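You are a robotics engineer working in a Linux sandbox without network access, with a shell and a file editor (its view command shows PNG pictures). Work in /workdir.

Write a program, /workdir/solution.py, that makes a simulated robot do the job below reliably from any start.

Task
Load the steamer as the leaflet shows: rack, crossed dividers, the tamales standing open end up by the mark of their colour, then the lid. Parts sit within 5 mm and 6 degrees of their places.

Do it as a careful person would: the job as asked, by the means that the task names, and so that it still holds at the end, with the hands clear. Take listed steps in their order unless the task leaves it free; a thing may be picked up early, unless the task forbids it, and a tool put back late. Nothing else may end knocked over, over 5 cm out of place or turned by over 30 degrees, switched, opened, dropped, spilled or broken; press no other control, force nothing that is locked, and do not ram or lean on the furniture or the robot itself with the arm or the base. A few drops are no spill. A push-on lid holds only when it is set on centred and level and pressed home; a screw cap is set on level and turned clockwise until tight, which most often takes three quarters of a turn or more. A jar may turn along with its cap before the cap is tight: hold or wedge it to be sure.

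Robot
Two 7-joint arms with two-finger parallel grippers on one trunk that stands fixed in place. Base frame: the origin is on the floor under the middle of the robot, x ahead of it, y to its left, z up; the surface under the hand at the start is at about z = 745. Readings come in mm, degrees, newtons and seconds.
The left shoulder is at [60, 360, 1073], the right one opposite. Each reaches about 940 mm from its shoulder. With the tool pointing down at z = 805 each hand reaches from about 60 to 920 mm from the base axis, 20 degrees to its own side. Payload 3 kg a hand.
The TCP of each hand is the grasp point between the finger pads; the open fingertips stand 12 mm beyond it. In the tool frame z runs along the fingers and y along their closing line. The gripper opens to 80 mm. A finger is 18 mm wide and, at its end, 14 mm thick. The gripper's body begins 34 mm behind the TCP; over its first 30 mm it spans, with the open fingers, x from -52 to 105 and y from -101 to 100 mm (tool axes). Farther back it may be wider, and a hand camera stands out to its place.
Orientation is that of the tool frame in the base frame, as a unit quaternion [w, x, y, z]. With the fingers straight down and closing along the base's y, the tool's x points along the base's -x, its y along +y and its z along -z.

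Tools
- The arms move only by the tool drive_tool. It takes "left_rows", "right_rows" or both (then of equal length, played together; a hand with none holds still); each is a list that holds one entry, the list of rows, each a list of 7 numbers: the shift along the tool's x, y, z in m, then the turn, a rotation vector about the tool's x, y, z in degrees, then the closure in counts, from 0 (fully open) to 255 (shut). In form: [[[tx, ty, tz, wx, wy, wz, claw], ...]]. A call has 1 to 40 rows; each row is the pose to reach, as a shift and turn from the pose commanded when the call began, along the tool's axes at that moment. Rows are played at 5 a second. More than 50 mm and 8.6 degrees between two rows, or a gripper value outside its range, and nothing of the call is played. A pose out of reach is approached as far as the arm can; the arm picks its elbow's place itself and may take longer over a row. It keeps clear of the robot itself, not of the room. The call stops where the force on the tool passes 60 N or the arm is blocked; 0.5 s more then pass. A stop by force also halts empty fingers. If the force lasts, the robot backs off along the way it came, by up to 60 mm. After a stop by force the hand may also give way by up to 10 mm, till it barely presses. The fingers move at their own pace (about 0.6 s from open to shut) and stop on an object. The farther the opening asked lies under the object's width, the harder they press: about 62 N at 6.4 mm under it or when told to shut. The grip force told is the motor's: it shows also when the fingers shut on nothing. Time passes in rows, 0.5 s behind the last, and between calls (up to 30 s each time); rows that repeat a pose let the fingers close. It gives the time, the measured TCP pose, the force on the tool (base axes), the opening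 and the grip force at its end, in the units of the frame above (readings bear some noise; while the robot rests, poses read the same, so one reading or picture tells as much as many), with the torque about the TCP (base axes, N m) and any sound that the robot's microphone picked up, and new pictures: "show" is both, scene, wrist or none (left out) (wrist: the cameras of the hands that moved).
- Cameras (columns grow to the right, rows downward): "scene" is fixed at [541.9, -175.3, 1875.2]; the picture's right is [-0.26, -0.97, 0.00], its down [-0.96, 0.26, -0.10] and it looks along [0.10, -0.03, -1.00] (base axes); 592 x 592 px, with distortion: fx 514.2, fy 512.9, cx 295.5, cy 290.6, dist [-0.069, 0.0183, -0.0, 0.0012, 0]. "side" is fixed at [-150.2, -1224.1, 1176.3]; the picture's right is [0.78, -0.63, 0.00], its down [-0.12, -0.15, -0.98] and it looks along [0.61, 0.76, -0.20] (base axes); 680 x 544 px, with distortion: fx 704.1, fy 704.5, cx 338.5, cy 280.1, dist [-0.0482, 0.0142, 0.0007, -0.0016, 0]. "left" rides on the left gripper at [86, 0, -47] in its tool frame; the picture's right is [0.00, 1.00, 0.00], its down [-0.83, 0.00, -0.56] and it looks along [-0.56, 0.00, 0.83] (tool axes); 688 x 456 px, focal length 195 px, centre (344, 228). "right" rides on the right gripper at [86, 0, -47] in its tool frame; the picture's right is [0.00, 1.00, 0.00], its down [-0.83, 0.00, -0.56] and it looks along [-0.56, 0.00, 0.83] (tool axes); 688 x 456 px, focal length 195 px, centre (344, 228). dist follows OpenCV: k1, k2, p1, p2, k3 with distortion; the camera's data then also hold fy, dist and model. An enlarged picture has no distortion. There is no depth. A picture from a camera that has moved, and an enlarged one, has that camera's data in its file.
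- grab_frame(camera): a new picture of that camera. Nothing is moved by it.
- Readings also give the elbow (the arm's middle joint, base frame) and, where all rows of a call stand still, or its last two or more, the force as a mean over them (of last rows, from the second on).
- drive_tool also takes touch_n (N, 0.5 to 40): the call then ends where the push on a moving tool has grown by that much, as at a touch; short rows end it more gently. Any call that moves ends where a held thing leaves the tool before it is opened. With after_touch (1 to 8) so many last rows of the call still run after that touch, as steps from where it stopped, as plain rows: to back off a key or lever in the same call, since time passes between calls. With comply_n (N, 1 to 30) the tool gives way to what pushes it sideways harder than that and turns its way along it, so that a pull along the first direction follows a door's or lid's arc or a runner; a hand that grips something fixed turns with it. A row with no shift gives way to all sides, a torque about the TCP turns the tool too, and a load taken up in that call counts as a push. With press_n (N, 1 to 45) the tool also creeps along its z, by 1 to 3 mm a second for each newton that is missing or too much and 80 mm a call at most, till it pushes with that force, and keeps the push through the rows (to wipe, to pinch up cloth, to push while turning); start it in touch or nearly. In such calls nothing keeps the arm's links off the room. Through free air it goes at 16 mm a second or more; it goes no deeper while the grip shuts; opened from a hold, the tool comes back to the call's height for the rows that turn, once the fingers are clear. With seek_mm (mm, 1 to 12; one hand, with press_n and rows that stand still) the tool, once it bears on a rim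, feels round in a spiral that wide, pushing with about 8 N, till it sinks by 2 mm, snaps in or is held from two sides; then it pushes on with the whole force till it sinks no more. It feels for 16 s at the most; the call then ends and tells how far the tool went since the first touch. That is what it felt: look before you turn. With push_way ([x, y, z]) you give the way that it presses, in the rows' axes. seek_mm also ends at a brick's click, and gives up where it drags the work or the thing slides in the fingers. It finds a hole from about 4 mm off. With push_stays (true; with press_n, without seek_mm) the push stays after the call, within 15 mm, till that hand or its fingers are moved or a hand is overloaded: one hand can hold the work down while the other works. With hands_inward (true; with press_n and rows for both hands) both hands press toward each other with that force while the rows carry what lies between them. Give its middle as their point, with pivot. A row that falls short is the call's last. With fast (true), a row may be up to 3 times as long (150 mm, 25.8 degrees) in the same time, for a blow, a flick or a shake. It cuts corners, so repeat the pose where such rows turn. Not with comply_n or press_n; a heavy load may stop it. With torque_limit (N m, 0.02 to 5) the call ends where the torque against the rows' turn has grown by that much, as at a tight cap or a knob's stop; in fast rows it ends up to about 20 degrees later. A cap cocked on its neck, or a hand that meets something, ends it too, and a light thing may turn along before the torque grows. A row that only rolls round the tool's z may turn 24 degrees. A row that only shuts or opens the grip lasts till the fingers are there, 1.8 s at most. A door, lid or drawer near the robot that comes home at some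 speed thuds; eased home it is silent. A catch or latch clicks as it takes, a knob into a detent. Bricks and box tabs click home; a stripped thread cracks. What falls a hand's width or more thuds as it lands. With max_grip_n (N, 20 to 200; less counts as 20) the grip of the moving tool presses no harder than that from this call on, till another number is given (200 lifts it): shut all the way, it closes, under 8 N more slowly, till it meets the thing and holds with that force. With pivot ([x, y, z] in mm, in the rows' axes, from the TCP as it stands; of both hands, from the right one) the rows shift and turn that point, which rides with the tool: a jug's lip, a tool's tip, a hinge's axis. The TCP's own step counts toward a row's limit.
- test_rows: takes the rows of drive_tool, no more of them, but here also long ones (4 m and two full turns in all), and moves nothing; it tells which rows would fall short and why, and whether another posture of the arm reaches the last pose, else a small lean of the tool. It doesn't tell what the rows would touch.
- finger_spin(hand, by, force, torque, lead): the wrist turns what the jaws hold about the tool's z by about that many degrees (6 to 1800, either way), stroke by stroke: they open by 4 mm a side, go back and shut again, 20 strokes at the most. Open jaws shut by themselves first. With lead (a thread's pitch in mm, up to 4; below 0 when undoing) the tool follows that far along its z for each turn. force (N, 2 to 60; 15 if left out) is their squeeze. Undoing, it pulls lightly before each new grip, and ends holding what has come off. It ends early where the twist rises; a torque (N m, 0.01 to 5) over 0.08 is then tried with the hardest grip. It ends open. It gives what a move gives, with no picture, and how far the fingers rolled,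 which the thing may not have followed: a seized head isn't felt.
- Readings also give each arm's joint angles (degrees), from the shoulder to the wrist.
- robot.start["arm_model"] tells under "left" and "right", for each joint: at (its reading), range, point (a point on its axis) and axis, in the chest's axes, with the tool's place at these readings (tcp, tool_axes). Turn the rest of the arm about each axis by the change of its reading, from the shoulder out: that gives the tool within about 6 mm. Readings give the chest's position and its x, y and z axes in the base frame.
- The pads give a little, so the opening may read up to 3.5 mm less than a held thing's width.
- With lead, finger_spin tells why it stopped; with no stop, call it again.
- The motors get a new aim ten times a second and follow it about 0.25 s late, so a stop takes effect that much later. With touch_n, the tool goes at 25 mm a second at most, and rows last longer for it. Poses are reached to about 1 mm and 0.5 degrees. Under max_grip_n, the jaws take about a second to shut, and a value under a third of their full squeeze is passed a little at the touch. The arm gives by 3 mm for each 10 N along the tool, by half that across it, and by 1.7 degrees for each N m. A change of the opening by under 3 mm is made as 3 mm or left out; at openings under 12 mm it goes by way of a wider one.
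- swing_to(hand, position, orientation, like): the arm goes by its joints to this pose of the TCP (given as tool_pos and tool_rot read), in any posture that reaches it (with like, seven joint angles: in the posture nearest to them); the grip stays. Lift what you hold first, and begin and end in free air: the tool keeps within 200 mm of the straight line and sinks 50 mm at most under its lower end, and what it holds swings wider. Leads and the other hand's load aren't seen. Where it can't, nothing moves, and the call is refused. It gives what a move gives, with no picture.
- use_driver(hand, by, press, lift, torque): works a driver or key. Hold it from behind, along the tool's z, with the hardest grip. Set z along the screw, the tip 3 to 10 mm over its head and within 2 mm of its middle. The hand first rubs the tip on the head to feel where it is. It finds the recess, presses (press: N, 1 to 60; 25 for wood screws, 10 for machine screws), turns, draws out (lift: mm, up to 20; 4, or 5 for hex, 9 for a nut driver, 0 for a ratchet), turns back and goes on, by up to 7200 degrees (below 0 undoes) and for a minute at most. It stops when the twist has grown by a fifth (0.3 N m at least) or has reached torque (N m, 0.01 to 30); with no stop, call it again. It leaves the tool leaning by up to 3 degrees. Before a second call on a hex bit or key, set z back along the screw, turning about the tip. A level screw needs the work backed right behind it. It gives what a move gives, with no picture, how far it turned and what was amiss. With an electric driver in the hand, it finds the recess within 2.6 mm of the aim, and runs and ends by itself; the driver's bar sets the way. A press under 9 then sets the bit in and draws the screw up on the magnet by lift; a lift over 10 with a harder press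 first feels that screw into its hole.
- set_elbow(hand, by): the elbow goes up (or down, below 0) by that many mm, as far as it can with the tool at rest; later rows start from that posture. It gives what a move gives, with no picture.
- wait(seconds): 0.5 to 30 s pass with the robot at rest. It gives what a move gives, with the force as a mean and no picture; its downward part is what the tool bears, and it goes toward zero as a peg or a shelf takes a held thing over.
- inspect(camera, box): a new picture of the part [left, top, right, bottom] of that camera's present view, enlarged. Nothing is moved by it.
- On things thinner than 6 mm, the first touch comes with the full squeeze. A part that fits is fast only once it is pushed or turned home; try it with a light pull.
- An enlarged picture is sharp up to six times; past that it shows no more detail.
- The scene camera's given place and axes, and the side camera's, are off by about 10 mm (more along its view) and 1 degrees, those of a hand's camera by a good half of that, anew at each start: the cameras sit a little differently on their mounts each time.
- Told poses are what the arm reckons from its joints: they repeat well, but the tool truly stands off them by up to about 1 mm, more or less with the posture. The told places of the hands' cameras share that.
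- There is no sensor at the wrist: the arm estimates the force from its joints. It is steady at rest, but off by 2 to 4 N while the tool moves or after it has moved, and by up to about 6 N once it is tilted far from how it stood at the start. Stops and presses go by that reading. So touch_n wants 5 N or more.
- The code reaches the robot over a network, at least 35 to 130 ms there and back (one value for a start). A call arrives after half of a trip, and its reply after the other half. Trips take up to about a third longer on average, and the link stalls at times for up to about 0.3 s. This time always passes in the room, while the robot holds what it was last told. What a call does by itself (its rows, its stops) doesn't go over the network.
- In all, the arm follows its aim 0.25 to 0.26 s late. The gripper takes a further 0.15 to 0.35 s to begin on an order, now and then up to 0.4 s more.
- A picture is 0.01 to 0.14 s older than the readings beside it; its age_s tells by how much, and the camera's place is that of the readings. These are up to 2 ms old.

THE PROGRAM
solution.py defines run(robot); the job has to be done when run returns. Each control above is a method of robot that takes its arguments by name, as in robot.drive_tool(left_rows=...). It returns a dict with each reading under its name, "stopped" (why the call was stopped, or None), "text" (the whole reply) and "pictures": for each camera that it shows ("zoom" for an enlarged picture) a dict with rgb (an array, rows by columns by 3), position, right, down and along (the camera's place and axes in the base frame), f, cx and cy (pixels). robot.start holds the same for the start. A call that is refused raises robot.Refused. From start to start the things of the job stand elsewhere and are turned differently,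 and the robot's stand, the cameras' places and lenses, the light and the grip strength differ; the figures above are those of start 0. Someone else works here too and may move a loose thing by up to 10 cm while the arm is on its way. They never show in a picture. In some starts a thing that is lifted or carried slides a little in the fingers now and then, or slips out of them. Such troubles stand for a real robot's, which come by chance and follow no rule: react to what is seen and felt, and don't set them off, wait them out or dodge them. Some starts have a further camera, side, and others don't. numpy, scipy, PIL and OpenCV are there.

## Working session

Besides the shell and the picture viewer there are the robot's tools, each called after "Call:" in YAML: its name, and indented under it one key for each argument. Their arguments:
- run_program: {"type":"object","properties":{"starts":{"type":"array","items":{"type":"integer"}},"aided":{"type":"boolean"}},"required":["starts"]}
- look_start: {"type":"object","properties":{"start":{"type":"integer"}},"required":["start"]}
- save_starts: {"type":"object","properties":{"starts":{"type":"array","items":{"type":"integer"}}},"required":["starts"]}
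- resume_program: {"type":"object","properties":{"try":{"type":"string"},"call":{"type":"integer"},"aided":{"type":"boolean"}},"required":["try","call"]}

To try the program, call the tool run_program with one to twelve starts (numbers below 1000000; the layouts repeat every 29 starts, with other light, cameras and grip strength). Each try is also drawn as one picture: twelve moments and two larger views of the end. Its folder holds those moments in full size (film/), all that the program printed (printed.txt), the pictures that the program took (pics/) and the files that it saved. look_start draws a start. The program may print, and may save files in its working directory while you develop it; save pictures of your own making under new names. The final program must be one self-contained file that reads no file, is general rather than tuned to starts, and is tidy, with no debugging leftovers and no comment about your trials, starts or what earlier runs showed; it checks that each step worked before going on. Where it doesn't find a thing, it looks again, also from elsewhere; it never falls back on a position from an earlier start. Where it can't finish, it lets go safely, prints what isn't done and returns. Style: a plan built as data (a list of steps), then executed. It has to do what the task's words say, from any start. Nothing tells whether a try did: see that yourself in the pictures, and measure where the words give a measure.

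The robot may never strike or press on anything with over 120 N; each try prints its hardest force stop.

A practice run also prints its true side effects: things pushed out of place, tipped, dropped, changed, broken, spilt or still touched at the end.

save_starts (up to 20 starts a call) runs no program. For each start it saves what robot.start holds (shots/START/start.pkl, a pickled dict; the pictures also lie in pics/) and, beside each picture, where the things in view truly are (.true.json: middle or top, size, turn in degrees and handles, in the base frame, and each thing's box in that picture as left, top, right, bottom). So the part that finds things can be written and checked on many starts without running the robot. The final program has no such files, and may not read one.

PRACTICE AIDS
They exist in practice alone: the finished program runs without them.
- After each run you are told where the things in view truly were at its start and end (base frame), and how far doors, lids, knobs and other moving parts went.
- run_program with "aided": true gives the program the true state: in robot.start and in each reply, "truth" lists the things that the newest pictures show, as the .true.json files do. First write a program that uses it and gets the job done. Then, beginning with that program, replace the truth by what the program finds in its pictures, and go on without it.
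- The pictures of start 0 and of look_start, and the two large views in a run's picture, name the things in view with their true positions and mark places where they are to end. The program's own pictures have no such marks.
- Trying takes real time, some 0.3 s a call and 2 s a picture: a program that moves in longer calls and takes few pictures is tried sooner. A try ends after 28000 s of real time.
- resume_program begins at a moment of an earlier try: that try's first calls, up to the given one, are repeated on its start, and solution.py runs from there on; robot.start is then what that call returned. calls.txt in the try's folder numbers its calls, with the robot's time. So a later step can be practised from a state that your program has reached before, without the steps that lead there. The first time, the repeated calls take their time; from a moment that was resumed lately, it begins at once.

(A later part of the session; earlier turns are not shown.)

Call:
run_program:
  starts: [7,3]
  aided: true

```text
start 7: the program ran to its end; ended at 487 s after 349 calls; force stops 0; side effects: ts tamal green0 broken; ts tamal green1 broken; ts tamal red0 broken; ts tamal pink0 broken; ts tamal yellow0 broken; ts tamal yellow1 broken; picture: runs/017_start7/film.png
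truly, at the start (base frame, mm): steamer pot middle [773.0, -39.0, 828.0], turned -90.0 degrees; steamer rack middle [852.0, 235.0, 776.0], turned -90.0 degrees; lower divider middle [847.0, 104.0, 798.0], turned 0.0 degrees; upper divider middle [849.0, -182.0, 798.0], turned 0.0 degrees; green tamal middle [672.0, -401.0, 803.0], turned 136.0 degrees; green tamal middle [642.0, -229.0, 803.0], turned -90.0 degrees; green tamal middle [709.0, 222.0, 803.0], turned -90.0 degrees; red tamal middle [712.0, -301.0, 803.0], turned -90.0 degrees; red tamal middle [710.0, 150.0, 803.0], turned -90.0 degrees; red tamal middle [639.0, 293.0, 803.0], turned -90.0 degrees; pink tamal middle [712.0, -229.0, 803.0], turned -90.0 degrees; pink tamal middle [707.0, 334.0, 803.0], turned -178.0 degrees; pink tamal middle [639.0, 221.0, 803.0], turned -90.0 degrees; yellow tamal middle [766.0, -425.0, 803.0], turned -106.0 degrees; yellow tamal middle [642.0, -301.0, 803.0], turned -90.0 degrees; yellow tamal middle [640.0, 150.0, 803.0], turned -90.0 degrees
truly, at the end (base frame, mm): steamer pot middle [773.0, -39.0, 828.0], turned -90.0 degrees; steamer rack middle [852.0, 235.0, 776.0], turned -90.0 degrees; lower divider middle [847.0, 104.0, 798.0], turned 0.0 degrees; upper divider middle [849.0, -182.0, 798.0], turned 0.0 degrees; green tamal middle [672.0, -401.0, 803.0], turned 136.0 degrees; green tamal middle [642.0, -230.0, 803.0], turned -88.0 degrees; green tamal middle [709.0, 222.0, 803.0], turned -90.0 degrees; red tamal middle [711.0, -302.0, 803.0], turned -88.0 degrees; red tamal middle [710.0, 150.0, 803.0], turned -90.0 degrees; red tamal middle [639.0, 293.0, 803.0], turned -90.0 degrees; pink tamal middle [712.0, -229.0, 803.0], turned -89.0 degrees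; pink tamal middle [707.0, 334.0, 803.0], turned -178.0 degrees; pink tamal middle [639.0, 221.0, 803.0], turned -90.0 degrees; yellow tamal middle [768.0, -424.0, 803.0], turned -111.0 degrees; yellow tamal middle [642.0, -301.0, 803.0], turned -90.0 degrees; yellow tamal middle [640.0, 150.0, 803.0], turned -90.0 degrees
  ! 343 right [-0.5 -0.4  3.3] ['stopped in row 4 (right hand): the held thing left']
green tamal 28.7/29.0/0.0 28.2/28.1/0.2 27.7/27.8/0.0 27.2/26.8/0.1 26.7/26.8/0.0 26.2/25.8/0.0 25.7/25.8/0.1 25.2/25.0/0.6 24.7/25.1/0.5 24.2/24.5/0.9 23.7/24.1/1.1 23.2/23.8/1.5 22.7/23.7/1.8 22.2/23.3/3.4 up 23.3/3.0 [ 0.  0. 12.] 0
green tamal 28.7/28.3/0.0 28.2/28.3/0.6 27.7/27.6/1.0 27.2/27.4/0.0 26.7/26.4/0.1 26.2/26.4/0.0 25.7/25.4/0.4 25.2/25.5/0.0 24.7/24.5/0.1 24.2/24.5/0.3 23.7/23.8/0.3 23.2/23.4/1.7 22.7/23.2/2.0>23.2/2.6 22.2/23.1/2.0 21.7/22.7/3.1 21.2/22.6/3.9 20.7/22.6/3.8 20.2/22.4/5.1 19.7/22.2/5.7 19.2/22.1/6.5 18.7/22.0/6.9 18.2/21.4/8.0 17.7/21.4/8.4 17.2/20.9/9.1 up 20.9/8.6 [ 0. -1. 12.] 1
red tamal 31.9/31.9/0.1 31.4/31.2/0.7 30.9/31.3/0.1 30.4/30.6/0.2 29.9/30.1/0.5 29.4/29.8/1.6 28.9/29.7/1.1 28.4/29.6/2.2 27.9/29.2/2.9 27.4/29.0/4.5>29.0/3.9 26.9/28.8/4.8 26.4/28.7/5.2 25.9/28.3/5.5 25.4/28.0/5.7 24.9/27.5/6.2>27.5/5.6 24.4/27.0/6.5 23.9/26.7/6.0>26.7/6.7 23.4/26.4/6.7 22.9/25.8/7.4>25.8/6.7 22.4/25.6/6.9 21.9/25.2/7.0 21.4/24.3/8.8 20.9/23.9/8.5 20.4/23.9/8.5 19.9/23.4/8.7 up 23.4/9.4 [ 0.  0. 12.] 1
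pink tamal 28.7/28.4/0.3 28.2/28.5/0.0 27.7/27.7/0.8 27.2/27.1/1.1>27.1/0.3 26.7/25.2/17.3>27.1/0.1 up 27.1/0.0 [0. 0. 0.] 0
yellow tamal 28.7/29.1/0.1 28.2/28.1/0.5 27.7/28.1/0.0 27.2/27.4/0.4 26.7/26.8/0.9 26.2/26.5/1.7>26.5/2.4 25.7/26.3/1.6 25.2/26.2/2.1 24.7/25.7/2.8 24.2/25.5/4.4>25.5/3.8 23.7/25.4/3.9>25.4/4.5 23.2/25.2/4.6 22.7/24.6/5.8 22.2/24.1/5.6>24.1/6.5 21.7/23.9/6.1 21.2/23.8/6.0 20.7/23.5/6.7 20.2/23.2/7.0 19.7/22.3/7.4 19.2/22.3/7.2 18.7/22.0/6.7 18.2/21.3/8.6 17.7/21.1/8.2 17.2/20.8/8.6 16.7/20.3/8.8 16.2/20.0/9.2 up 20.0/8.4 [ 1.  0. 12.] 1
yellow tamal 31.9/32.0/0.1 31.4/31.0/0.1 30.9/31.0/0.1 30.4/30.3/0.7 29.9/25.8/10.7>30.0/0.0 up 30.0/0.1 [0. 0. 0.] 0

start 3: the program ran to its end; ended at 240 s after 184 calls; force stops 0; side effects: ts tamal red0 broken; picture: runs/017_start3/film.png
truly, at the start (base frame, mm): steamer pot middle [720.0, -81.0, 840.0], turned -94.0 degrees; steamer rack middle [826.0, 174.0, 790.0], turned -91.0 degrees; lower divider middle [819.0, 48.0, 811.0], turned -1.0 degrees; upper divider middle [815.0, -225.0, 811.0], turned -1.0 degrees; green tamal middle [612.0, -408.0, 816.0], turned -91.0 degrees; green tamal middle [614.0, -270.0, 816.0], turned -91.0 degrees; green tamal middle [688.0, 163.0, 816.0], turned -91.0 degrees; red tamal middle [681.0, -340.0, 816.0], turned -91.0 degrees; red tamal middle [687.0, 94.0, 816.0], turned -91.0 degrees; red tamal middle [622.0, 233.0, 816.0], turned -91.0 degrees; pink tamal middle [682.0, -271.0, 816.0], turned -91.0 degrees; pink tamal middle [724.0, 310.0, 806.0], turned 142.0 degrees; pink tamal middle [621.0, 164.0, 816.0], turned -91.0 degrees; yellow tamal middle [706.0, -441.0, 816.0], turned -84.0 degrees; yellow tamal middle [613.0, -339.0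, 816.0], turned -91.0 degrees; yellow tamal middle [620.0, 95.0, 816.0], turned -91.0 degrees
truly, at the end (base frame, mm): steamer pot middle [720.0, -81.0, 840.0], turned -94.0 degrees; steamer rack middle [826.0, 174.0, 790.0], turned -91.0 degrees; lower divider middle [819.0, 48.0, 811.0], turned -1.0 degrees; upper divider middle [815.0, -225.0, 811.0], turned -1.0 degrees; green tamal middle [612.0, -408.0, 816.0], turned -91.0 degrees; green tamal middle [614.0, -270.0, 816.0], turned -91.0 degrees; green tamal middle [688.0, 163.0, 816.0], turned -91.0 degrees; red tamal middle [679.0, -340.0, 816.0], turned -91.0 degrees; red tamal middle [687.0, 94.0, 816.0], turned -91.0 degrees; red tamal middle [622.0, 233.0, 816.0], turned -91.0 degrees; pink tamal middle [681.0, -272.0, 816.0], turned -91.0 degrees; pink tamal middle [724.0, 310.0, 806.0], turned 142.0 degrees; pink tamal middle [621.0, 164.0, 816.0], turned -91.0 degrees; yellow tamal middle [707.0, -441.0, 816.0], turned -84.0 degrees; yellow tamal middle [614.0, -339.0, 816.0], turned -91.0 degrees; yellow tamal middle [620.0, 95.0, 816.0], turned -91.0 degrees
  ! 72 right [0.4 0.8 2. ] ['stopped in row 5 (right hand): the held thing left']
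  ! 81 right [0.6 0.7 1.9] ['stopped in row 3 (right hand): the held thing left']
  ! 90 right [0.4 0.9 2. ] ['stopped in row 5 (right hand): the held thing left']
  ! 153 right [0.9 1.3 1.3] ['stopped in row 3 (right hand): the held thing left']
green tamal 27.7/27.9/0.2 27.2/27.0/0.0 26.7/27.0/0.0 26.2/26.4/2.2 25.7/26.1/4.0 up 26.1/4.3 [ 0.  0. 12.] 1
green tamal 27.7/28.1/0.3 27.2/27.0/0.8 26.7/26.7/2.0>26.7/2.8 26.2/25.4/9.8 up 25.4/9.9 [ 0.  0. 11.] 0
red tamal 30.7/30.4/0.0 30.2/30.4/0.1 29.7/29.8/1.7>29.8/2.5 29.2/29.4/3.9 28.7/29.2/4.4 28.2/29.1/4.9>29.1/5.9 27.7/27.4/0.1 27.2/27.6/0.1 26.7/26.8/1.4 26.2/26.4/3.1 25.7/26.3/4.3>26.3/4.9 25.2/26.1/5.2 24.7/24.4/0.1>25.0/2.8 24.2/24.6/4.7 23.7/24.4/5.2 23.2/24.4/5.4>24.4/6.2 22.7/24.1/8.9>24.1/8.2 22.2/23.8/10.6>23.8/11.4 up 23.8/11.1 [-1.  0. 12.] 2
pink tamal 27.7/27.8/0.0 27.2/27.0/0.8 26.7/27.0/1.2>27.0/0.4 26.2/26.5/2.8>26.5/1.9 25.7/26.3/4.1 25.2/26.1/5.6>26.3/5.5 24.7/25.6/8.7>25.6/9.6 up 25.6/9.4 [-1.  0. 13.] 1
yellow tamal 27.7/27.6/0.3 27.2/28.6/0.3 26.7/26.4/4.7 26.2/25.6/9.5 up 25.6/9.5 [ 0.  0. 12.] 1
yellow tamal 30.7/30.6/0.4 30.2/31.6/0.0 29.7/29.2/4.3 29.2/29.6/2.3 28.7/29.2/3.7 28.2/28.3/9.8 up 28.3/10.3 [ 0.  0. 12.] 0
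```

```bash
cd /workdir && ls -la . src dev && wc -l src/* dev/*.py && cat build.sh && cat src/00_header.py src/10_geometry.py src/20_things.py
```

```text
.:
total 92
drwxr-xr-x  9 agent agent  4096 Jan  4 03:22 .
drwxr-xr-x 22 root  root   4096 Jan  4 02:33 ..
-rwxr-xr-x  1 agent agent   330 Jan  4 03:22 build.sh
drwxr-xr-x  2 agent agent  4096 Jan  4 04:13 dev
-rw-r--r--  1 agent agent   604 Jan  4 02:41 mont.py
drwxr-xr-x  2 agent agent  4096 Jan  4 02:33 pics
drwxr-xr-x 38 agent agent  4096 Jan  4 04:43 runs
drwxr-xr-x 31 agent agent  4096 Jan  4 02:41 shots
-rw-r--r--  1 agent agent 47700 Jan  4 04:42 solution.py
drwxr-xr-x  2 agent agent  4096 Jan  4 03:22 src
drwxr-xr-x  3 agent agent  4096 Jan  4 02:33 start0
drwxr-xr-x  2 agent agent  4096 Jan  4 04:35 v

dev:
total 80
drwxr-xr-x 2 agent agent 4096 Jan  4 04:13 .
drwxr-xr-x 9 agent agent 4096 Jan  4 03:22 ..
-rw-r--r-- 1 agent agent 3715 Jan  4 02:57 base0.py
-rw-r--r-- 1 agent agent  930 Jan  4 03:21 dbg_lean.py
-rw-r--r-- 1 agent agent 1159 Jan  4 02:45 e1.py
-rw-r--r-- 1 agent agent 1384 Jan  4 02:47 e2.py
-rw-r--r-- 1 agent agent 1551 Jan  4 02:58 e3.py
-rw-r--r-- 1 agent agent  318 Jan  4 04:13 ed.py
-rw-r--r-- 1 agent agent 2972 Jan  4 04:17 fake.py
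-rw-r--r-- 1 agent agent 1214 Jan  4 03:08 layouts.py
-rw-r--r-- 1 agent agent 1381 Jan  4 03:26 lib.py
-rw-r--r-- 1 agent agent 2762 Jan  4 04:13 log.py
-rw-r--r-- 1 agent agent 1178 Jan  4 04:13 moves.py
-rw-r--r-- 1 agent agent 1593 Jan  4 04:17 plan_all.py
-rw-r--r-- 1 agent agent 2529 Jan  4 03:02 room.py
-rw-r--r-- 1 agent agent 1090 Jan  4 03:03 s1.py
-rw-r--r-- 1 agent agent 4272 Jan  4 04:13 stub.py
-rw-r--r-- 1 agent agent  478 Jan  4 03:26 t.py
-rw-r--r-- 1 agent agent 1176 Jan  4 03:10 truthworld.py

src:
total 56
drwxr-xr-x 2 agent agent  4096 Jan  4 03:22 .
drwxr-xr-x 9 agent agent  4096 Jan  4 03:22 ..
-rw-r--r-- 1 agent agent   635 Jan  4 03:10 00_header.py
-rw-r--r-- 1 agent agent  2641 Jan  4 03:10 10_geometry.py
-rw-r--r-- 1 agent agent  6863 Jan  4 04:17 20_things.py
-rw-r--r-- 1 agent agent 12248 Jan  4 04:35 30_planner.py
-rw-r--r-- 1 agent agent  5211 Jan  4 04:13 40_arm.py
-rw-r--r-- 1 agent agent  2695 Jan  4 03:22 50_view.py
-rw-r--r-- 1 agent agent  7713 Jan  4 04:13 80_job.py
   21 src/00_header.py
   98 src/10_geometry.py
  158 src/20_things.py
  227 src/30_planner.py
  111 src/40_arm.py
   60 src/50_view.py
  188 src/80_job.py
   53 dev/base0.py
   19 dev/dbg_lean.py
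   24 dev/e1.py
   34 dev/e2.py
   28 dev/e3.py
    8 dev/ed.py
   39 dev/fake.py
   23 dev/layouts.py
   20 dev/lib.py
   46 dev/log.py
   18 dev/moves.py
   27 dev/plan_all.py
   41 dev/room.py
   19 dev/s1.py
   61 dev/stub.py
    8 dev/t.py
   22 dev/truthworld.py
 1353 total
#!/bin/bash
# build.sh stub | dev | final
cd /workdir
case $1 in
stub) cat src/[0-5]*.py dev/truthworld.py dev/stub.py src/80_job.py dev/log.py > solution.py;;
dev) cat src/*.py dev/log.py $2 > solution.py;;
final) cat src/*.py > solution.py;;
esac
python3 -c "import ast;ast.parse(open('solution.py').read())"; wc -l solution.py
"""Load the tamal steamer: rack, crossed dividers, twelve tamales and the lid.

The plan is a list of steps (make_plan). Each step looks at its thing, chooses
an arm and a grasp that keep clear of everything else, carries the thing, and
looks again to see that it sits where it should.
"""
from collections import namedtuple

import cv2
import numpy as np
from numpy.linalg import inv, norm
from scipy.optimize import least_squares
from scipy.spatial.transform import Rotation


class Setback(Exception):
    """Something did not go as planned: look again and try anew."""


class GiveUp(Exception):
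    """The step cannot be done."""


# ---------------------------------------------------------------------------
# Poses (4 x 4 matrices) and shapes, in mm and degrees
# ---------------------------------------------------------------------------

UP = np.array([0.0, 0.0, 1.0])


def shift(x=0.0, y=0.0, z=0.0):
    pose = np.eye(4)
    pose[:3, 3] = x, y, z
    return pose


def turn(x=0.0, y=0.0, z=0.0):
    """The turn by a rotation vector."""
    pose = np.eye(4)
    pose[:3, :3] = cv2.Rodrigues(np.radians([x, y, z]))[0]
    return pose


def turn_of(pose):
    return Rotation.from_matrix(pose[:3, :3]).as_rotvec(degrees=True)


def place_of(poses):
    return poses[..., :3, 3]


def lean_of(poses):
    """The angle between a pose's z axis and the vertical."""
    return np.degrees(np.arccos(np.clip(poses[..., 2, 2], -1, 1)))


def heading(vector):
    return np.degrees(np.arctan2(vector[1], vector[0]))


def raised(poses, by):
    return shift(z=by) @ poses


def moved_to(pose, place):
    return shift(*(np.asarray(place) - place_of(pose))) @ pose


def gap(pose, other):
    return norm(place_of(pose) - place_of(other), axis=-1)


def apply(pose, points):
    return np.asarray(points) @ pose[:3, :3].T + pose[:3, 3]


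def dot(vectors, others):
    return np.sum(vectors * others, axis=-1)


def unit(vectors):
    return vectors / np.maximum(norm(vectors, axis=-1, keepdims=True), 1e-9)


def wrapped(angle, middle=0.0):
    return (angle - middle + 180) % 360 - 180 + middle


def grid(*axes):
    """All combinations of the values given, one in a row."""
    return np.stack(np.meshgrid(*axes, indexing="ij"), -1).reshape(-1, len(axes)).astype(float)


def ring(radius, z, angles):
    """Points on level circles about the z axis."""
    angles = np.radians(angles)
    return np.stack(np.broadcast_arrays(radius * np.cos(angles), radius * np.sin(angles), z), -1)


def tool_pose(place, yaw, tilt=0.0):
    """Fingers down, then tilted about their closing line; above 0 the camera's side rises."""
    return shift(*place) @ turn(z=yaw) @ turn(y=180 + tilt)


def signed_distance(beyond):
    return norm(np.maximum(beyond, 0), axis=-1) + np.minimum(beyond.max(-1), 0)


def box(xs, ys, zs):
    """A solid, as the function that tells how far points are from it."""
    low, high = np.transpose([xs, ys, zs])
    return lambda points: signed_distance(np.maximum(low - points, points - high))


def cylinder(radius, zs, bore=-np.inf):
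    def distance(points):
        flat = np.stack([np.hypot(points[:, 0], points[:, 1]), points[:, 2]], -1)
        return signed_distance(np.maximum((bore, zs[0]) - flat, flat - (radius, zs[1])))
    return distance


# ---------------------------------------------------------------------------
# The things. Their proportions are given here; their scale is measured.
# A thing's frame has its origin in the middle of its foot, with z upward.
# ---------------------------------------------------------------------------

FINGERTIP = 12.0

Grasp = namedtuple("Grasp", "hold width cost")  # hold: the tool's pose in the thing's frame


class Thing:
    height = radius = 0.0
    solids = ()
    spins = np.arange(0, 360, 10)  # turns about its axis that leave it the same
    squeeze = 200                  # N at the most
    falls = (0.0,)                 # heights over its place at which it may be let go
    fall_cost = 0.0                # for each mm

    def __init__(self, name, pose, scale):
        self.name, self.pose, self.scale = name, pose, scale
        self.seat = None           # its pose in the pot's frame, once it is in

    def distance(self, points):
        own = apply(inv(self.pose), points) / self.scale
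        return self.scale * np.min([solid(own) for solid in self.solids], axis=0)

    def middle(self, pose):
        return apply(pose, [0, 0, self.scale * self.height / 2])

    def hull(self, margin=0.0):
        """Points round the thing's foot and top."""
        heights = [[-margin], [self.scale * self.height + margin]]
        rims = ring(self.scale * self.radius + margin, heights, range(0, 360, 30))
        return apply(self.pose, rims).reshape(-1, 3)

    def from_above(self, depth, tilt, x=0.0):
        """The hold whose pads cover the top of the thing to this depth."""
        pinch = tool_pose((x, 0, self.scale * self.height - depth / 2), 0, tilt)
        return pinch @ shift(z=depth / 2 * np.cos(np.radians(tilt)) - FINGERTIP)


class Pot(Thing):
    """Its handles lie along x."""
    height, radius = 150.0, 85.5
    solids = (cylinder(85.5, (0, 150), bore=82),
              box((82, 118), (-29, 29), (0, 116)), box((-118, -82), (-29, 29), (0, 116)))
    marks = {"green": -45, "red": 45, "pink": 135, "yellow": 225}
    shelf = 29.5                   # the height of the rack's plate in it

    def part_seats(self):
        heights_and_turns = {"rack": (3.5, 0), "lower divider": (self.shelf, 90),
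                             "upper divider": (self.shelf, 0), "lid": (143, 0)}
        return {name: shift(z=self.scale * z) @ turn(z=yaw)
                for name, (z, yaw) in heights_and_turns.items()}

    def tamal_seats(self, colour):
        """The three seats by a mark: two at the wall, then the inner one."""
        seats = self.scale * np.array([(20.5, 60.5, self.shelf), (60.5, 20.5, self.shelf),
                                       (25.8, 25.8, self.shelf)])
        return [turn(z=self.marks[colour] - 45) @ shift(*seat) for seat in seats]


class Rack(Thing):
    height, radius = 52.0, 75.0
    solids = (cylinder(75, (0, 26)), cylinder(7.5, (0, 52)))
    falls, fall_cost = np.arange(54, 92, 1.5), 1.0  # the hand is wider than the pot

    def grasps(self, pose):
        return [Grasp(self.from_above(9, tilt), 14 * self.scale, 0) for tilt in range(0, 42, 3)]


class Divider(Thing):
    """It stands along x."""
    height, radius = 93.0, 81.0
    solids = (box((-81, 81), (-1.2, 1.2), (0, 93)),)
    spins = (0, 180)
    falls, fall_cost = (1.0, 3.0, 5.0, 8.0, 12.0, 16.0, 22.0), 0.2

    def grasps(self, pose):
        return [Grasp(self.from_above(13, tilt, x), 2.0, abs(x) / 12)
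                for tilt in sorted(range(-20, 35, 5), key=abs) for x in (-13, 13, -26, 26, -40, 40, -54, 54)]


class Lid(Thing):
    height, radius = 42.0, 88.0
    solids = (cylinder(88, (0, 14)), cylinder(55, (0, 24)), cylinder(16, (0, 42)))

    def grasps(self, pose):
        return [Grasp(self.from_above(13, tilt), 30 * self.scale, 0) for tilt in range(0, 36, 4)]


class Tamal(Thing):
    height, radius = 103.0, 16.5
    solids = (cylinder(16.5, (0, 78)), cylinder(14, (0, 91)), cylinder(12.5, (0, 103)))
    squeeze = 20
    falls, fall_cost = (2.0, 3.5, 5.0, 7.0, 9.5, 12.0, 14.0, 17.0), 0.5

    def __init__(self, colour, pose, scale):
        super().__init__(colour + " tamal", pose, scale)
        self.colour = colour

    def grasps(self, pose):
        if lean_of(pose) < 12:
            return [Grasp(self.from_above(10, tilt), 24 * self.scale, 0)
                    for tilt in sorted(range(-25, 40, 5), key=abs)]
        return [Grasp(tool_pose((0, 0, z * self.scale), 0, side * tilt) @ shift(z=-3),
                      31 * self.scale, 0) for z, tilt, side in grid((46, 58), range(40, 130, 8), (-1, 1))]


class Bench:
    """The work place. Its frame lies on the board between the dividers' stands, x ahead."""
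    board = ((-222, 90), (-369, 369), (-9.5, 0))
    table = ((-272, 400), (-433, 433), (-800, -9.5))
    cups = grid((-197, -130), (-311, -244, -177, 177, 244, 311), (0,))
    stands = grid((-55, 55), (-133, 133), (0,))
    furniture = (box((-276, 600), (458, 1200), (-800, 1200)),    # fridge
                 box((-90, 600), (-1200, -437), (-800, 175)),    # counter
                 box((108, 400), (170, 440), (-10, 140)),        # tub
                 box((140, 400), (-260, 260), (-10, 100)),       # leaflet
                 box((190, 400), (-260, 260), (-10, 400)),
                 box((105, 400), (-433, -180), (-10, 60)))       # cloth

    def __init__(self, pose, scale):
        self.pose, self.scale = pose, scale
        self.things = []

    def named(self, name):
        return [thing for thing in self.things if thing.name == name]

    @property
    def pot(self):
        return self.named("pot")[0]

    def at(self, x, y, z=0.0):
        return self.pose @ shift(*self.scale * np.array([x, y, z]))

    def level(self, height):
        return self.pose[2, 3] + self.scale * height

    def distance(self, points, near, without=(), flat=True):
        """How far points are from all solids (flat: board and table too); exact up to `near`."""
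        own = apply(inv(self.pose), points)
        found = np.min([solid(own) for solid in self.furniture], axis=0)
        low = own[:, 2] < 35 + near
        on_board = own[low] / self.scale
        cup, stand = cylinder(23, (0, 22)), box((-12, 12), (-10, 10), (0, 32))
        fixtures = [cup(on_board - at) for at in self.cups]
        fixtures += [stand(on_board - at) for at in self.stands]
        fixtures += [box(*top)(on_board) for top in (self.board, self.table) if flat]
        found[low] = np.minimum(found[low], self.scale * np.min(fixtures, axis=0))
        for thing in self.things:
            if thing not in without:
                extent = self.scale * (thing.radius + thing.height / 2)
                close = norm(points - thing.middle(thing.pose), axis=-1) < extent + near
                found[close] = np.minimum(found[close], thing.distance(points[close]))
        return found
```

```bash
cd /workdir && cat src/30_planner.py src/40_arm.py
```

```text
# ---------------------------------------------------------------------------
# Choosing arms, grasps and ways. "Room" is a distance from an obstacle or a
# joint's limit, in units of the least that is safe: 1 or more will do.
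# ---------------------------------------------------------------------------

SHOULDERS = {"left": np.array([60.0, 360.0, 1073.0]), "right": np.array([60.0, -360.0, 1073.0])}
MIRROR = {"left": -1, "right": 1}  # the way in which an arm's joints count
UPPER_ARM, FOREARM, FOREARM_KINK, WRIST_OFFSET, HAND_LENGTH = 326.6, 392.8, 12.1, 88.0, 207.0
ROLL_MIDDLE, ROLL_RANGE = -45.0, 164.0
AMPLE_ROOM = 5.0
APPROACH_PLAY, RELEASE_PLAY = 16.0, 6.0  # how much wider than the thing the fingers open

Posture = namedtuple("Posture", "room roll balls")
Move = namedtuple("Move", "cost side grasp pick target")


def hand_balls(opening):
    """Balls that cover the hand: x, y, z in the tool's frame, radius and safe distance."""
    def balls(xs, ys, z, radius=0, safe=3):
        return grid(xs, ys, [z], [radius], [safe])

    parts = []
    for z, thickness, count in ((12, 14.5, 6), (3, 14.5, 2), (-6, 14.5, 2), (-12, 18.3, 2),
                                (-18, 22, 2), (-24, 26, 2)):
        across = opening / 2 + np.linspace(0, thickness, count)
        parts.append(balls(np.linspace(-9, 9, count + 1), np.r_[across, -across], z, safe=1.3))
    for z, half, count in ((-34, 19, 27), (-45, 24, 27), (-70, 29, 9), (-100, 31, 3)):
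        parts.append(balls((-half, half), np.linspace(-103, 103, count), z))
    parts += [balls([0], np.linspace(-103, 103, 11), -34), balls((-9, 9), (-103, 103), -34),
              balls((-40, -46, -52), np.linspace(-20, 20, 6), -47), balls([-52], (-20, 0, 20), -84),
              balls([93], [0], -65.5, 20, 4), balls((45, 65), [0], -80, 16, 4),
              balls([0], [0], -130, 48, 6), balls([0], [0], -185, 50, 6),
              balls([0], [0], -240, 52, 6)]
    return np.concatenate(parts)


def posture(side, tools):
    """How the arm stands, elbow up, at each of the tool's poses."""
    shoulder, along = SHOULDERS[side], tools[:, :3, 2]
    back = place_of(tools) - HAND_LENGTH * along
    forearm = unit(unit(back - shoulder) - 0.3 * UP)
    for _ in range(4):
        out = unit(forearm - along * dot(forearm, along)[:, None])
        wrist = back - WRIST_OFFSET * out
        span, line = norm(wrist - shoulder, axis=-1), unit(wrist - shoulder)
        over = unit(UP - line * line[:, 2:])
        cosine = (FOREARM ** 2 + span ** 2 - UPPER_ARM ** 2) / (2 * FOREARM * span)
        dip = np.arccos(np.clip(cosine, -1, 1))[:, None] + np.radians(FOREARM_KINK)
        forearm = line * np.cos(dip) - over * np.sin(dip)
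    hinge, x_axis = np.cross(out, along), tools[:, :3, 0]
    twist = np.degrees(np.arccos(np.clip(dot(hinge, np.cross(over, line)), -1, 1)))
    bend = np.degrees(np.arccos(np.clip(dot(forearm, along), -1, 1)))
    roll = wrapped(heading([-dot(out, x_axis), MIRROR[side] * dot(hinge, x_axis)]), ROLL_MIDDLE)
    room = np.min([(UPPER_ARM + FOREARM - span) / 8, (span - 230) / 20, (120 - twist) / 15,
                   (bend - 9) / 4, (ROLL_RANGE - abs(roll - ROLL_MIDDLE)) / 7], axis=0)
    links = ((wrist, 56), (wrist + 80 * hinge, 50), (wrist + 70 * hinge - 100 * forearm, 42),
             (wrist - 200 * forearm, 62), (wrist - 300 * forearm, 66))
    balls = np.stack([np.c_[at, np.tile([radius, 10], (len(at), 1))] for at, radius in links], 1)
    return Posture(room, roll, balls)


def room_at(bench, side, tools, opening, without=()):
    """The room of arm and hand at each of the tool's poses."""
    room, _, arm = posture(side, tools)
    hand = hand_balls(opening)
    reached = np.flatnonzero(room > 0.5)
    for first in range(0, len(reached), 200):
        some = reached[first:first + 200]
        balls = np.concatenate([np.tile(hand, (len(some), 1, 1)), arm[some]], axis=1)
        balls[:, :len(hand), :3] = (hand[:, :3] @ tools[some, :3, :3].transpose(0, 2, 1)
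                                    + place_of(tools[some])[:, None])
        points, radius, safe = np.split(balls.reshape(-1, 5), [3, 4], axis=1)
        free = bench.distance(points, (radius + AMPLE_ROOM * safe)[:, 0], without)[:, None] - radius
        room[some] = np.minimum(room[some], (free / safe).reshape(len(some), -1).min(axis=1))
    return np.minimum(room, AMPLE_ROOM)


def best_holds(bench, side, thing, poses, hold, opening, clear_level):
    """For each pose of the thing: the cost and the tool's pose of the best way to hold it so.

    The arm also has to reach the height at which the thing's foot is at clear_level.
    """
    spins = np.array([turn(z=angle) for angle in thing.spins])
    tools = (poses[:, None] @ spins @ hold).reshape(-1, 4, 4)
    lifted = tools.copy()
    lifted[:, 2, 3] += np.repeat(np.maximum(clear_level - poses[:, 2, 3], 0), len(spins))
    handy = (abs(tools[:, 2, 1]) < 0.3) & (lean_of(tools) > 120)
    room = np.where(handy, posture(side, lifted).room, 0)
    fit = room >= 1
    room[fit] = np.minimum(room[fit], room_at(bench, side, tools[fit], opening, [thing]))
    costs = ((180 - lean_of(tools)) / 30) ** 2 + 20 * tools[:, 2, 1] ** 2
    costs = np.where(room >= 1, costs + 6 / np.maximum(room, 1) ** 2, np.inf)
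    best = costs.reshape(len(poses), -1).argmin(axis=1) + len(spins) * np.arange(len(poses))
    return costs[best], tools[best]


def best_release(bench, side, thing, targets, grasp):
    """The cost, the target and the tool's pose of the best way to set a held thing down."""
    options = [(cost + thing.fall_cost * fall, pose, raised(pose, fall))
               for pose, cost, falls in targets for fall in falls]
    extra, poses, released = map(np.array, zip(*options))
    costs, tools = best_holds(bench, side, thing, released, grasp.hold,
                              grasp.width + RELEASE_PLAY, bench.level(Pot.height + 10))
    best = np.argmin(costs + extra)
    return costs[best] + extra[best], poses[best], tools[best]


def best_moves(bench, thing, poses, targets):
    """For each pose of the thing, the best move from there to one of the targets."""
    moves = [Move(np.inf, None, None, None, None)] * len(poses)
    for side in SHOULDERS if targets and len(poses) else ():
        for grasp in thing.grasps(poses[0]):
            costs, picks = best_holds(bench, side, thing, np.array(poses), grasp.hold,
                                      grasp.width + APPROACH_PLAY, bench.level(Tamal.height + 10))
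            if any(costs + grasp.cost < [move.cost for move in moves]):
                onward, target, _ = best_release(bench, side, thing, targets, grasp)
                moves = [Move(cost, side, grasp, pick, target) if cost < move.cost else move
                         for move, cost, pick in zip(moves, costs + grasp.cost + onward, picks)]
    return moves


def free_spots(bench, tamal, lying):
    """Poses in which a tamal may be set down on the bare board."""
    spots = [bench.at(x, y) for x, y in grid(range(-195, 30, 27), range(-300, 301, 20))]
    length = tamal.scale * tamal.height
    if lying:
        flat = shift(z=tamal.scale * tamal.radius) @ turn(y=90) @ shift(z=-length / 2)
        spots = [spot @ turn(z=yaw) @ flat for spot in spots[::3] for yaw in range(0, 360, 20)]
    axes = np.array([apply(spot, np.outer(np.linspace(0, length, 6), UP)) for spot in spots])
    axes[..., 2] = bench.level(24)
    free = bench.distance(axes.reshape(-1, 3), 60, [tamal], flat=False).reshape(len(spots), -1)
    return [spot for spot, least in zip(spots, free.min(axis=1)) if least > 30]


def next_move(bench, thing, place):
    """The move to the thing's place, or, where none does it, to a spot for a new grasp."""
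    targets = [(place, 0.0, thing.falls)]
    move = best_moves(bench, thing, [thing.pose], targets)[0]
    for lying in (False, True) if isinstance(thing, Tamal) else ():
        if move.cost == np.inf:
            spots = free_spots(bench, thing, lying)
            onward = best_moves(bench, thing, spots, targets)
            targets = [(spot, then.cost, thing.falls[:1])
                       for spot, then in zip(spots, onward) if then.cost < np.inf]
            move = best_moves(bench, thing, [thing.pose], targets)[0]
    return move


def loading_spot(bench):
    """Where the pot is within reach and lets the hand get at the dividers beside it."""
    pot, start = bench.pot, bench.pot.pose
    options = []
    for x, y in grid((-135, -150, -165), (-30, -15, 0, 15, 30)):
        goal = place_of(bench.at(x, y))
        way = np.linspace(place_of(start), goal, 6)[1:] + [0, 0, 60]
        if bench.distance(way, 130, [pot], flat=False).min() > 98 * pot.scale:
            pot.pose = moved_to(start, goal)
            parts = [(bench.named(name)[0], seat) for name, seat in pot.part_seats().items()]
            cost = sum(best_moves(bench, part, [part.pose],
                                  [(pot.pose @ seat, 0.0, part.falls)])[0].cost
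                       for part, seat in parts if isinstance(part, Divider))
            options.append((cost + (-135 - x) / 12 + (y / 20) ** 2, pot.pose))
    pot.pose = start
    return min(options, key=lambda option: option[0], default=(np.inf, start))[1]


def best_slide(bench, goal):
    """The arm, and its pose on the pot's rim, that draws or pushes the pot straight to a goal."""
    pot = bench.pot
    way = place_of(goal) - place_of(pot.pose)
    rim = shift(83.75 * pot.scale) @ turn(z=90)
    tools = np.array([shift(*place_of(pot.pose)) @ turn(z=heading(way) + behind) @ rim
                      @ turn(z=flip) @ pot.from_above(18, tilt)
                      for behind, tilt, flip in grid((0, 180), (0, 15), (0, 180))])
    options = []
    for side in SHOULDERS:
        room = np.min([room_at(bench, side, by @ tools, 24, [pot])
                       for by in (shift(), shift(*way), shift(z=60))], axis=0)
        options += [(min(free, 3) - index / 8, side, tool)
                    for index, (free, tool) in enumerate(zip(room, tools)) if free >= 1]
    if not options:
        raise GiveUp("no hand gets at the pot's rim")
    return max(options, key=lambda option: option[0])[1:]


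def between(side, start, goal, shares):
    """The tool's poses on a straight way, turning the way round that the wrist allows."""
    ends = []
    for pose, roll in zip((start, goal), posture(side, np.array([start, goal])).roll):
        swing = unit(np.cross(-UP, pose[:3, 2])) * (180 - lean_of(pose))
        yaw = heading(-(turn(*-swing) @ pose)[:3, 0])
        yaw = wrapped(yaw, heading(place_of(pose) - SHOULDERS[side]) - MIRROR[side] * roll)
        ends.append(np.r_[place_of(pose), swing, yaw])
    mixed = ends[0] + np.outer(shares, ends[1] - ends[0])
    return np.array([shift(*m[:3]) @ turn(*m[3:6]) @ tool_pose((0, 0, 0), m[6]) for m in mixed])


def way_up(side, pose, level):
    """Poses that lead straight up to a level, but last toward the shoulder if reach ends."""
    top = raised(pose, max(level - pose[2, 3], 0))
    inward = unit((SHOULDERS[side] - place_of(top)) * [1, 1, 0])
    tops = np.array([shift(*inward * by) @ top for by in range(0, 61, 6)])
    first = np.argmax(posture(side, tops).room >= 0.9)
    if first == 0:
        return [top]
    return [raised(pose, max(level - 65 - pose[2, 3], 0)), tops[first]]


def way_across(bench, side, start, goal, opening, without):
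    """Poses that lead from start to goal, drawn toward the open front where room is short."""
    front = place_of(bench.at(-290, 170 if side == "left" else -100, 300))
    ways = []
    for share in (0, 0.15, 0.3, 0.5, 0.75, 1):
        corners = [start] + [shift(*share * (front - place_of(pose))) @ pose
                             for pose in (start, goal) if share] + [goal]
        poses = np.concatenate([between(side, a, b, np.linspace(0, 1, 20))
                                for a, b in zip(corners, corners[1:])])
        room = room_at(bench, side, poses, opening, without)
        if room.min() >= min(room[0], room[-1], 2.5) - 0.2:
            return corners[1:]
        ways.append((room.min(), corners[1:]))
    room, way = max(ways, key=lambda option: option[0])
    if room < 0.5:
        raise Setback("the arm has no free way")
    return way


# ---------------------------------------------------------------------------
# The arms
# ---------------------------------------------------------------------------

class Arm:
    def __init__(self, robot, side):
        self.robot, self.side = robot, side
        self.held = self.hold = None  # the thing in the hand, and the tool's pose in its frame
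        self.read(robot.start)
        self.aim, self.opening = self.pose, self.width  # as asked; pose and width as measured
        self.parked = False

    def read(self, reply):
        w, x, y, z = reply[self.side + "_tool_rot"]
        self.pose = shift(*reply[self.side + "_tool_pos"])
        self.pose[:3, :3] = Rotation.from_quat([x, y, z, w]).as_matrix()
        self.width = reply[self.side + "_gripper_width"]
        self.elbow = np.array(reply[self.side + "_elbow"])
        if self.held:
            self.held.pose = self.pose @ inv(self.hold)

    def drive(self, poses, **options):
        """Play the poses as rows; tell whether they ran to their end."""
        claw = float(np.clip(255 * (1 - self.opening / 80), 0, 255))
        rows = [[*(place_of(step) / 1000).round(7).tolist(), *turn_of(step).round(4).tolist(), claw]
                for step in inv(self.aim) @ np.array(poses)]
        reply = self.robot.drive_tool(**{self.side + "_rows": [rows]}, **options)
        self.read(reply)
        self.aim = moved_to(poses[-1], place_of(self.pose)) if reply["stopped"] else poses[-1]
        self.parked = False
        return not reply["stopped"]

    def try_go(self, goal, pace=45.0, **options):
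        """Go straight to a pose, easing in and out, by `pace` mm a row at the most."""
        way = between(self.side, self.aim, goal, np.linspace(0, 1, 21))
        angle = 20 * max(norm(turn_of(step)) for step in inv(way[:-1]) @ way[1:])
        length = gap(self.aim, goal)
        count = int(max(1.5 * length / pace, 1.5 * angle / 8.2, np.sqrt(length / 3))) + 1
        if count > 40:
            return self.try_go(way[10], pace, **options) and self.try_go(goal, pace, **options)
        shares = np.arange(1, count + 1) / count
        done = self.drive(between(self.side, self.aim, goal, shares ** 2 * (3 - 2 * shares)), **options)
        # Rows start from the robot's own aim, which is not told: let the readings correct ours.
        miss = inv(self.aim) @ self.pose
        trust = 1.0 if norm(place_of(miss)) > 5 or norm(turn_of(miss)) > 2 else 0.25
        self.aim = self.aim @ shift(*trust * place_of(miss)) @ turn(*trust * turn_of(miss))
        return done

    def go(self, *goals, **options):
        for goal in goals:
            if not self.try_go(goal, **options):
                raise Setback("the %s hand met something" % self.side)
            if gap(self.pose, goal) > 8:
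                raise Setback("the %s hand fell short" % self.side)

    def settle(self, goal, within=0.5, **options):
        """Go to a pose until the tool, and what it holds, stand right over their places."""
        points = apply(inv(self.pose), self.held.hull()) if self.held else np.zeros((1, 3))
        for attempt in range(6):
            self.go(raised(goal, 0.6 * (attempt % 2)), **options)
            if norm((apply(self.pose, points) - apply(goal, points))[:, :2], axis=1).max() < within:
                return
            within += 0.05

    def open_to(self, width):
        if abs(width - self.opening) >= 3:
            self.opening = width
            self.drive([self.aim])

    def grip(self, squeeze):
        self.opening = 0
        self.drive([self.aim] * 2, max_grip_n=squeeze)

    def release(self):
        self.held = None
        self.open_to(self.width + RELEASE_PLAY)

    def lift_elbow(self):
        """Bring the elbow back up where it has swung aside."""
        shoulder = SHOULDERS[self.side]
        wrist = posture(self.side, self.pose[None]).balls[0, 0, :3]
        line = unit(wrist - shoulder)
        out = self.elbow - shoulder - line * dot(self.elbow - shoulder, line)
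        top = unit(UP - line * line[2]) * norm(out)
        if norm(top - out) > 90:
            self.read(self.robot.set_elbow(hand=self.side, by=float(top[2] - out[2])))

    def travel_level(self, bench, pose):
        """The height of the tool at which it and its load pass over everything on the bench."""
        balls = hand_balls(self.width)
        lowest = np.min(apply(pose, balls[:, :3])[:, 2] - balls[:, 3])
        if self.held:
            lowest = min(lowest, apply(pose @ inv(self.pose), self.held.hull())[:, 2].min())
        return bench.level(Pot.height + 22) + pose[2, 3] - lowest

    def rise(self, bench):
        level = self.travel_level(bench, self.aim)
        if level > self.aim[2, 3] + 3:
            self.go(*way_up(self.side, self.aim, level), pace=30)

    def travel(self, bench, goal):
        """Go up, across and straight down to a pose."""
        self.rise(bench)
        *down, over = way_up(self.side, goal, self.travel_level(bench, goal))
        for corner in way_across(bench, self.side, self.aim, over, self.width, [self.held]):
            self.go(corner)
            self.lift_elbow()
        if gap(over, goal) > 0.5:
            self.go(*down, goal, pace=25)
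```

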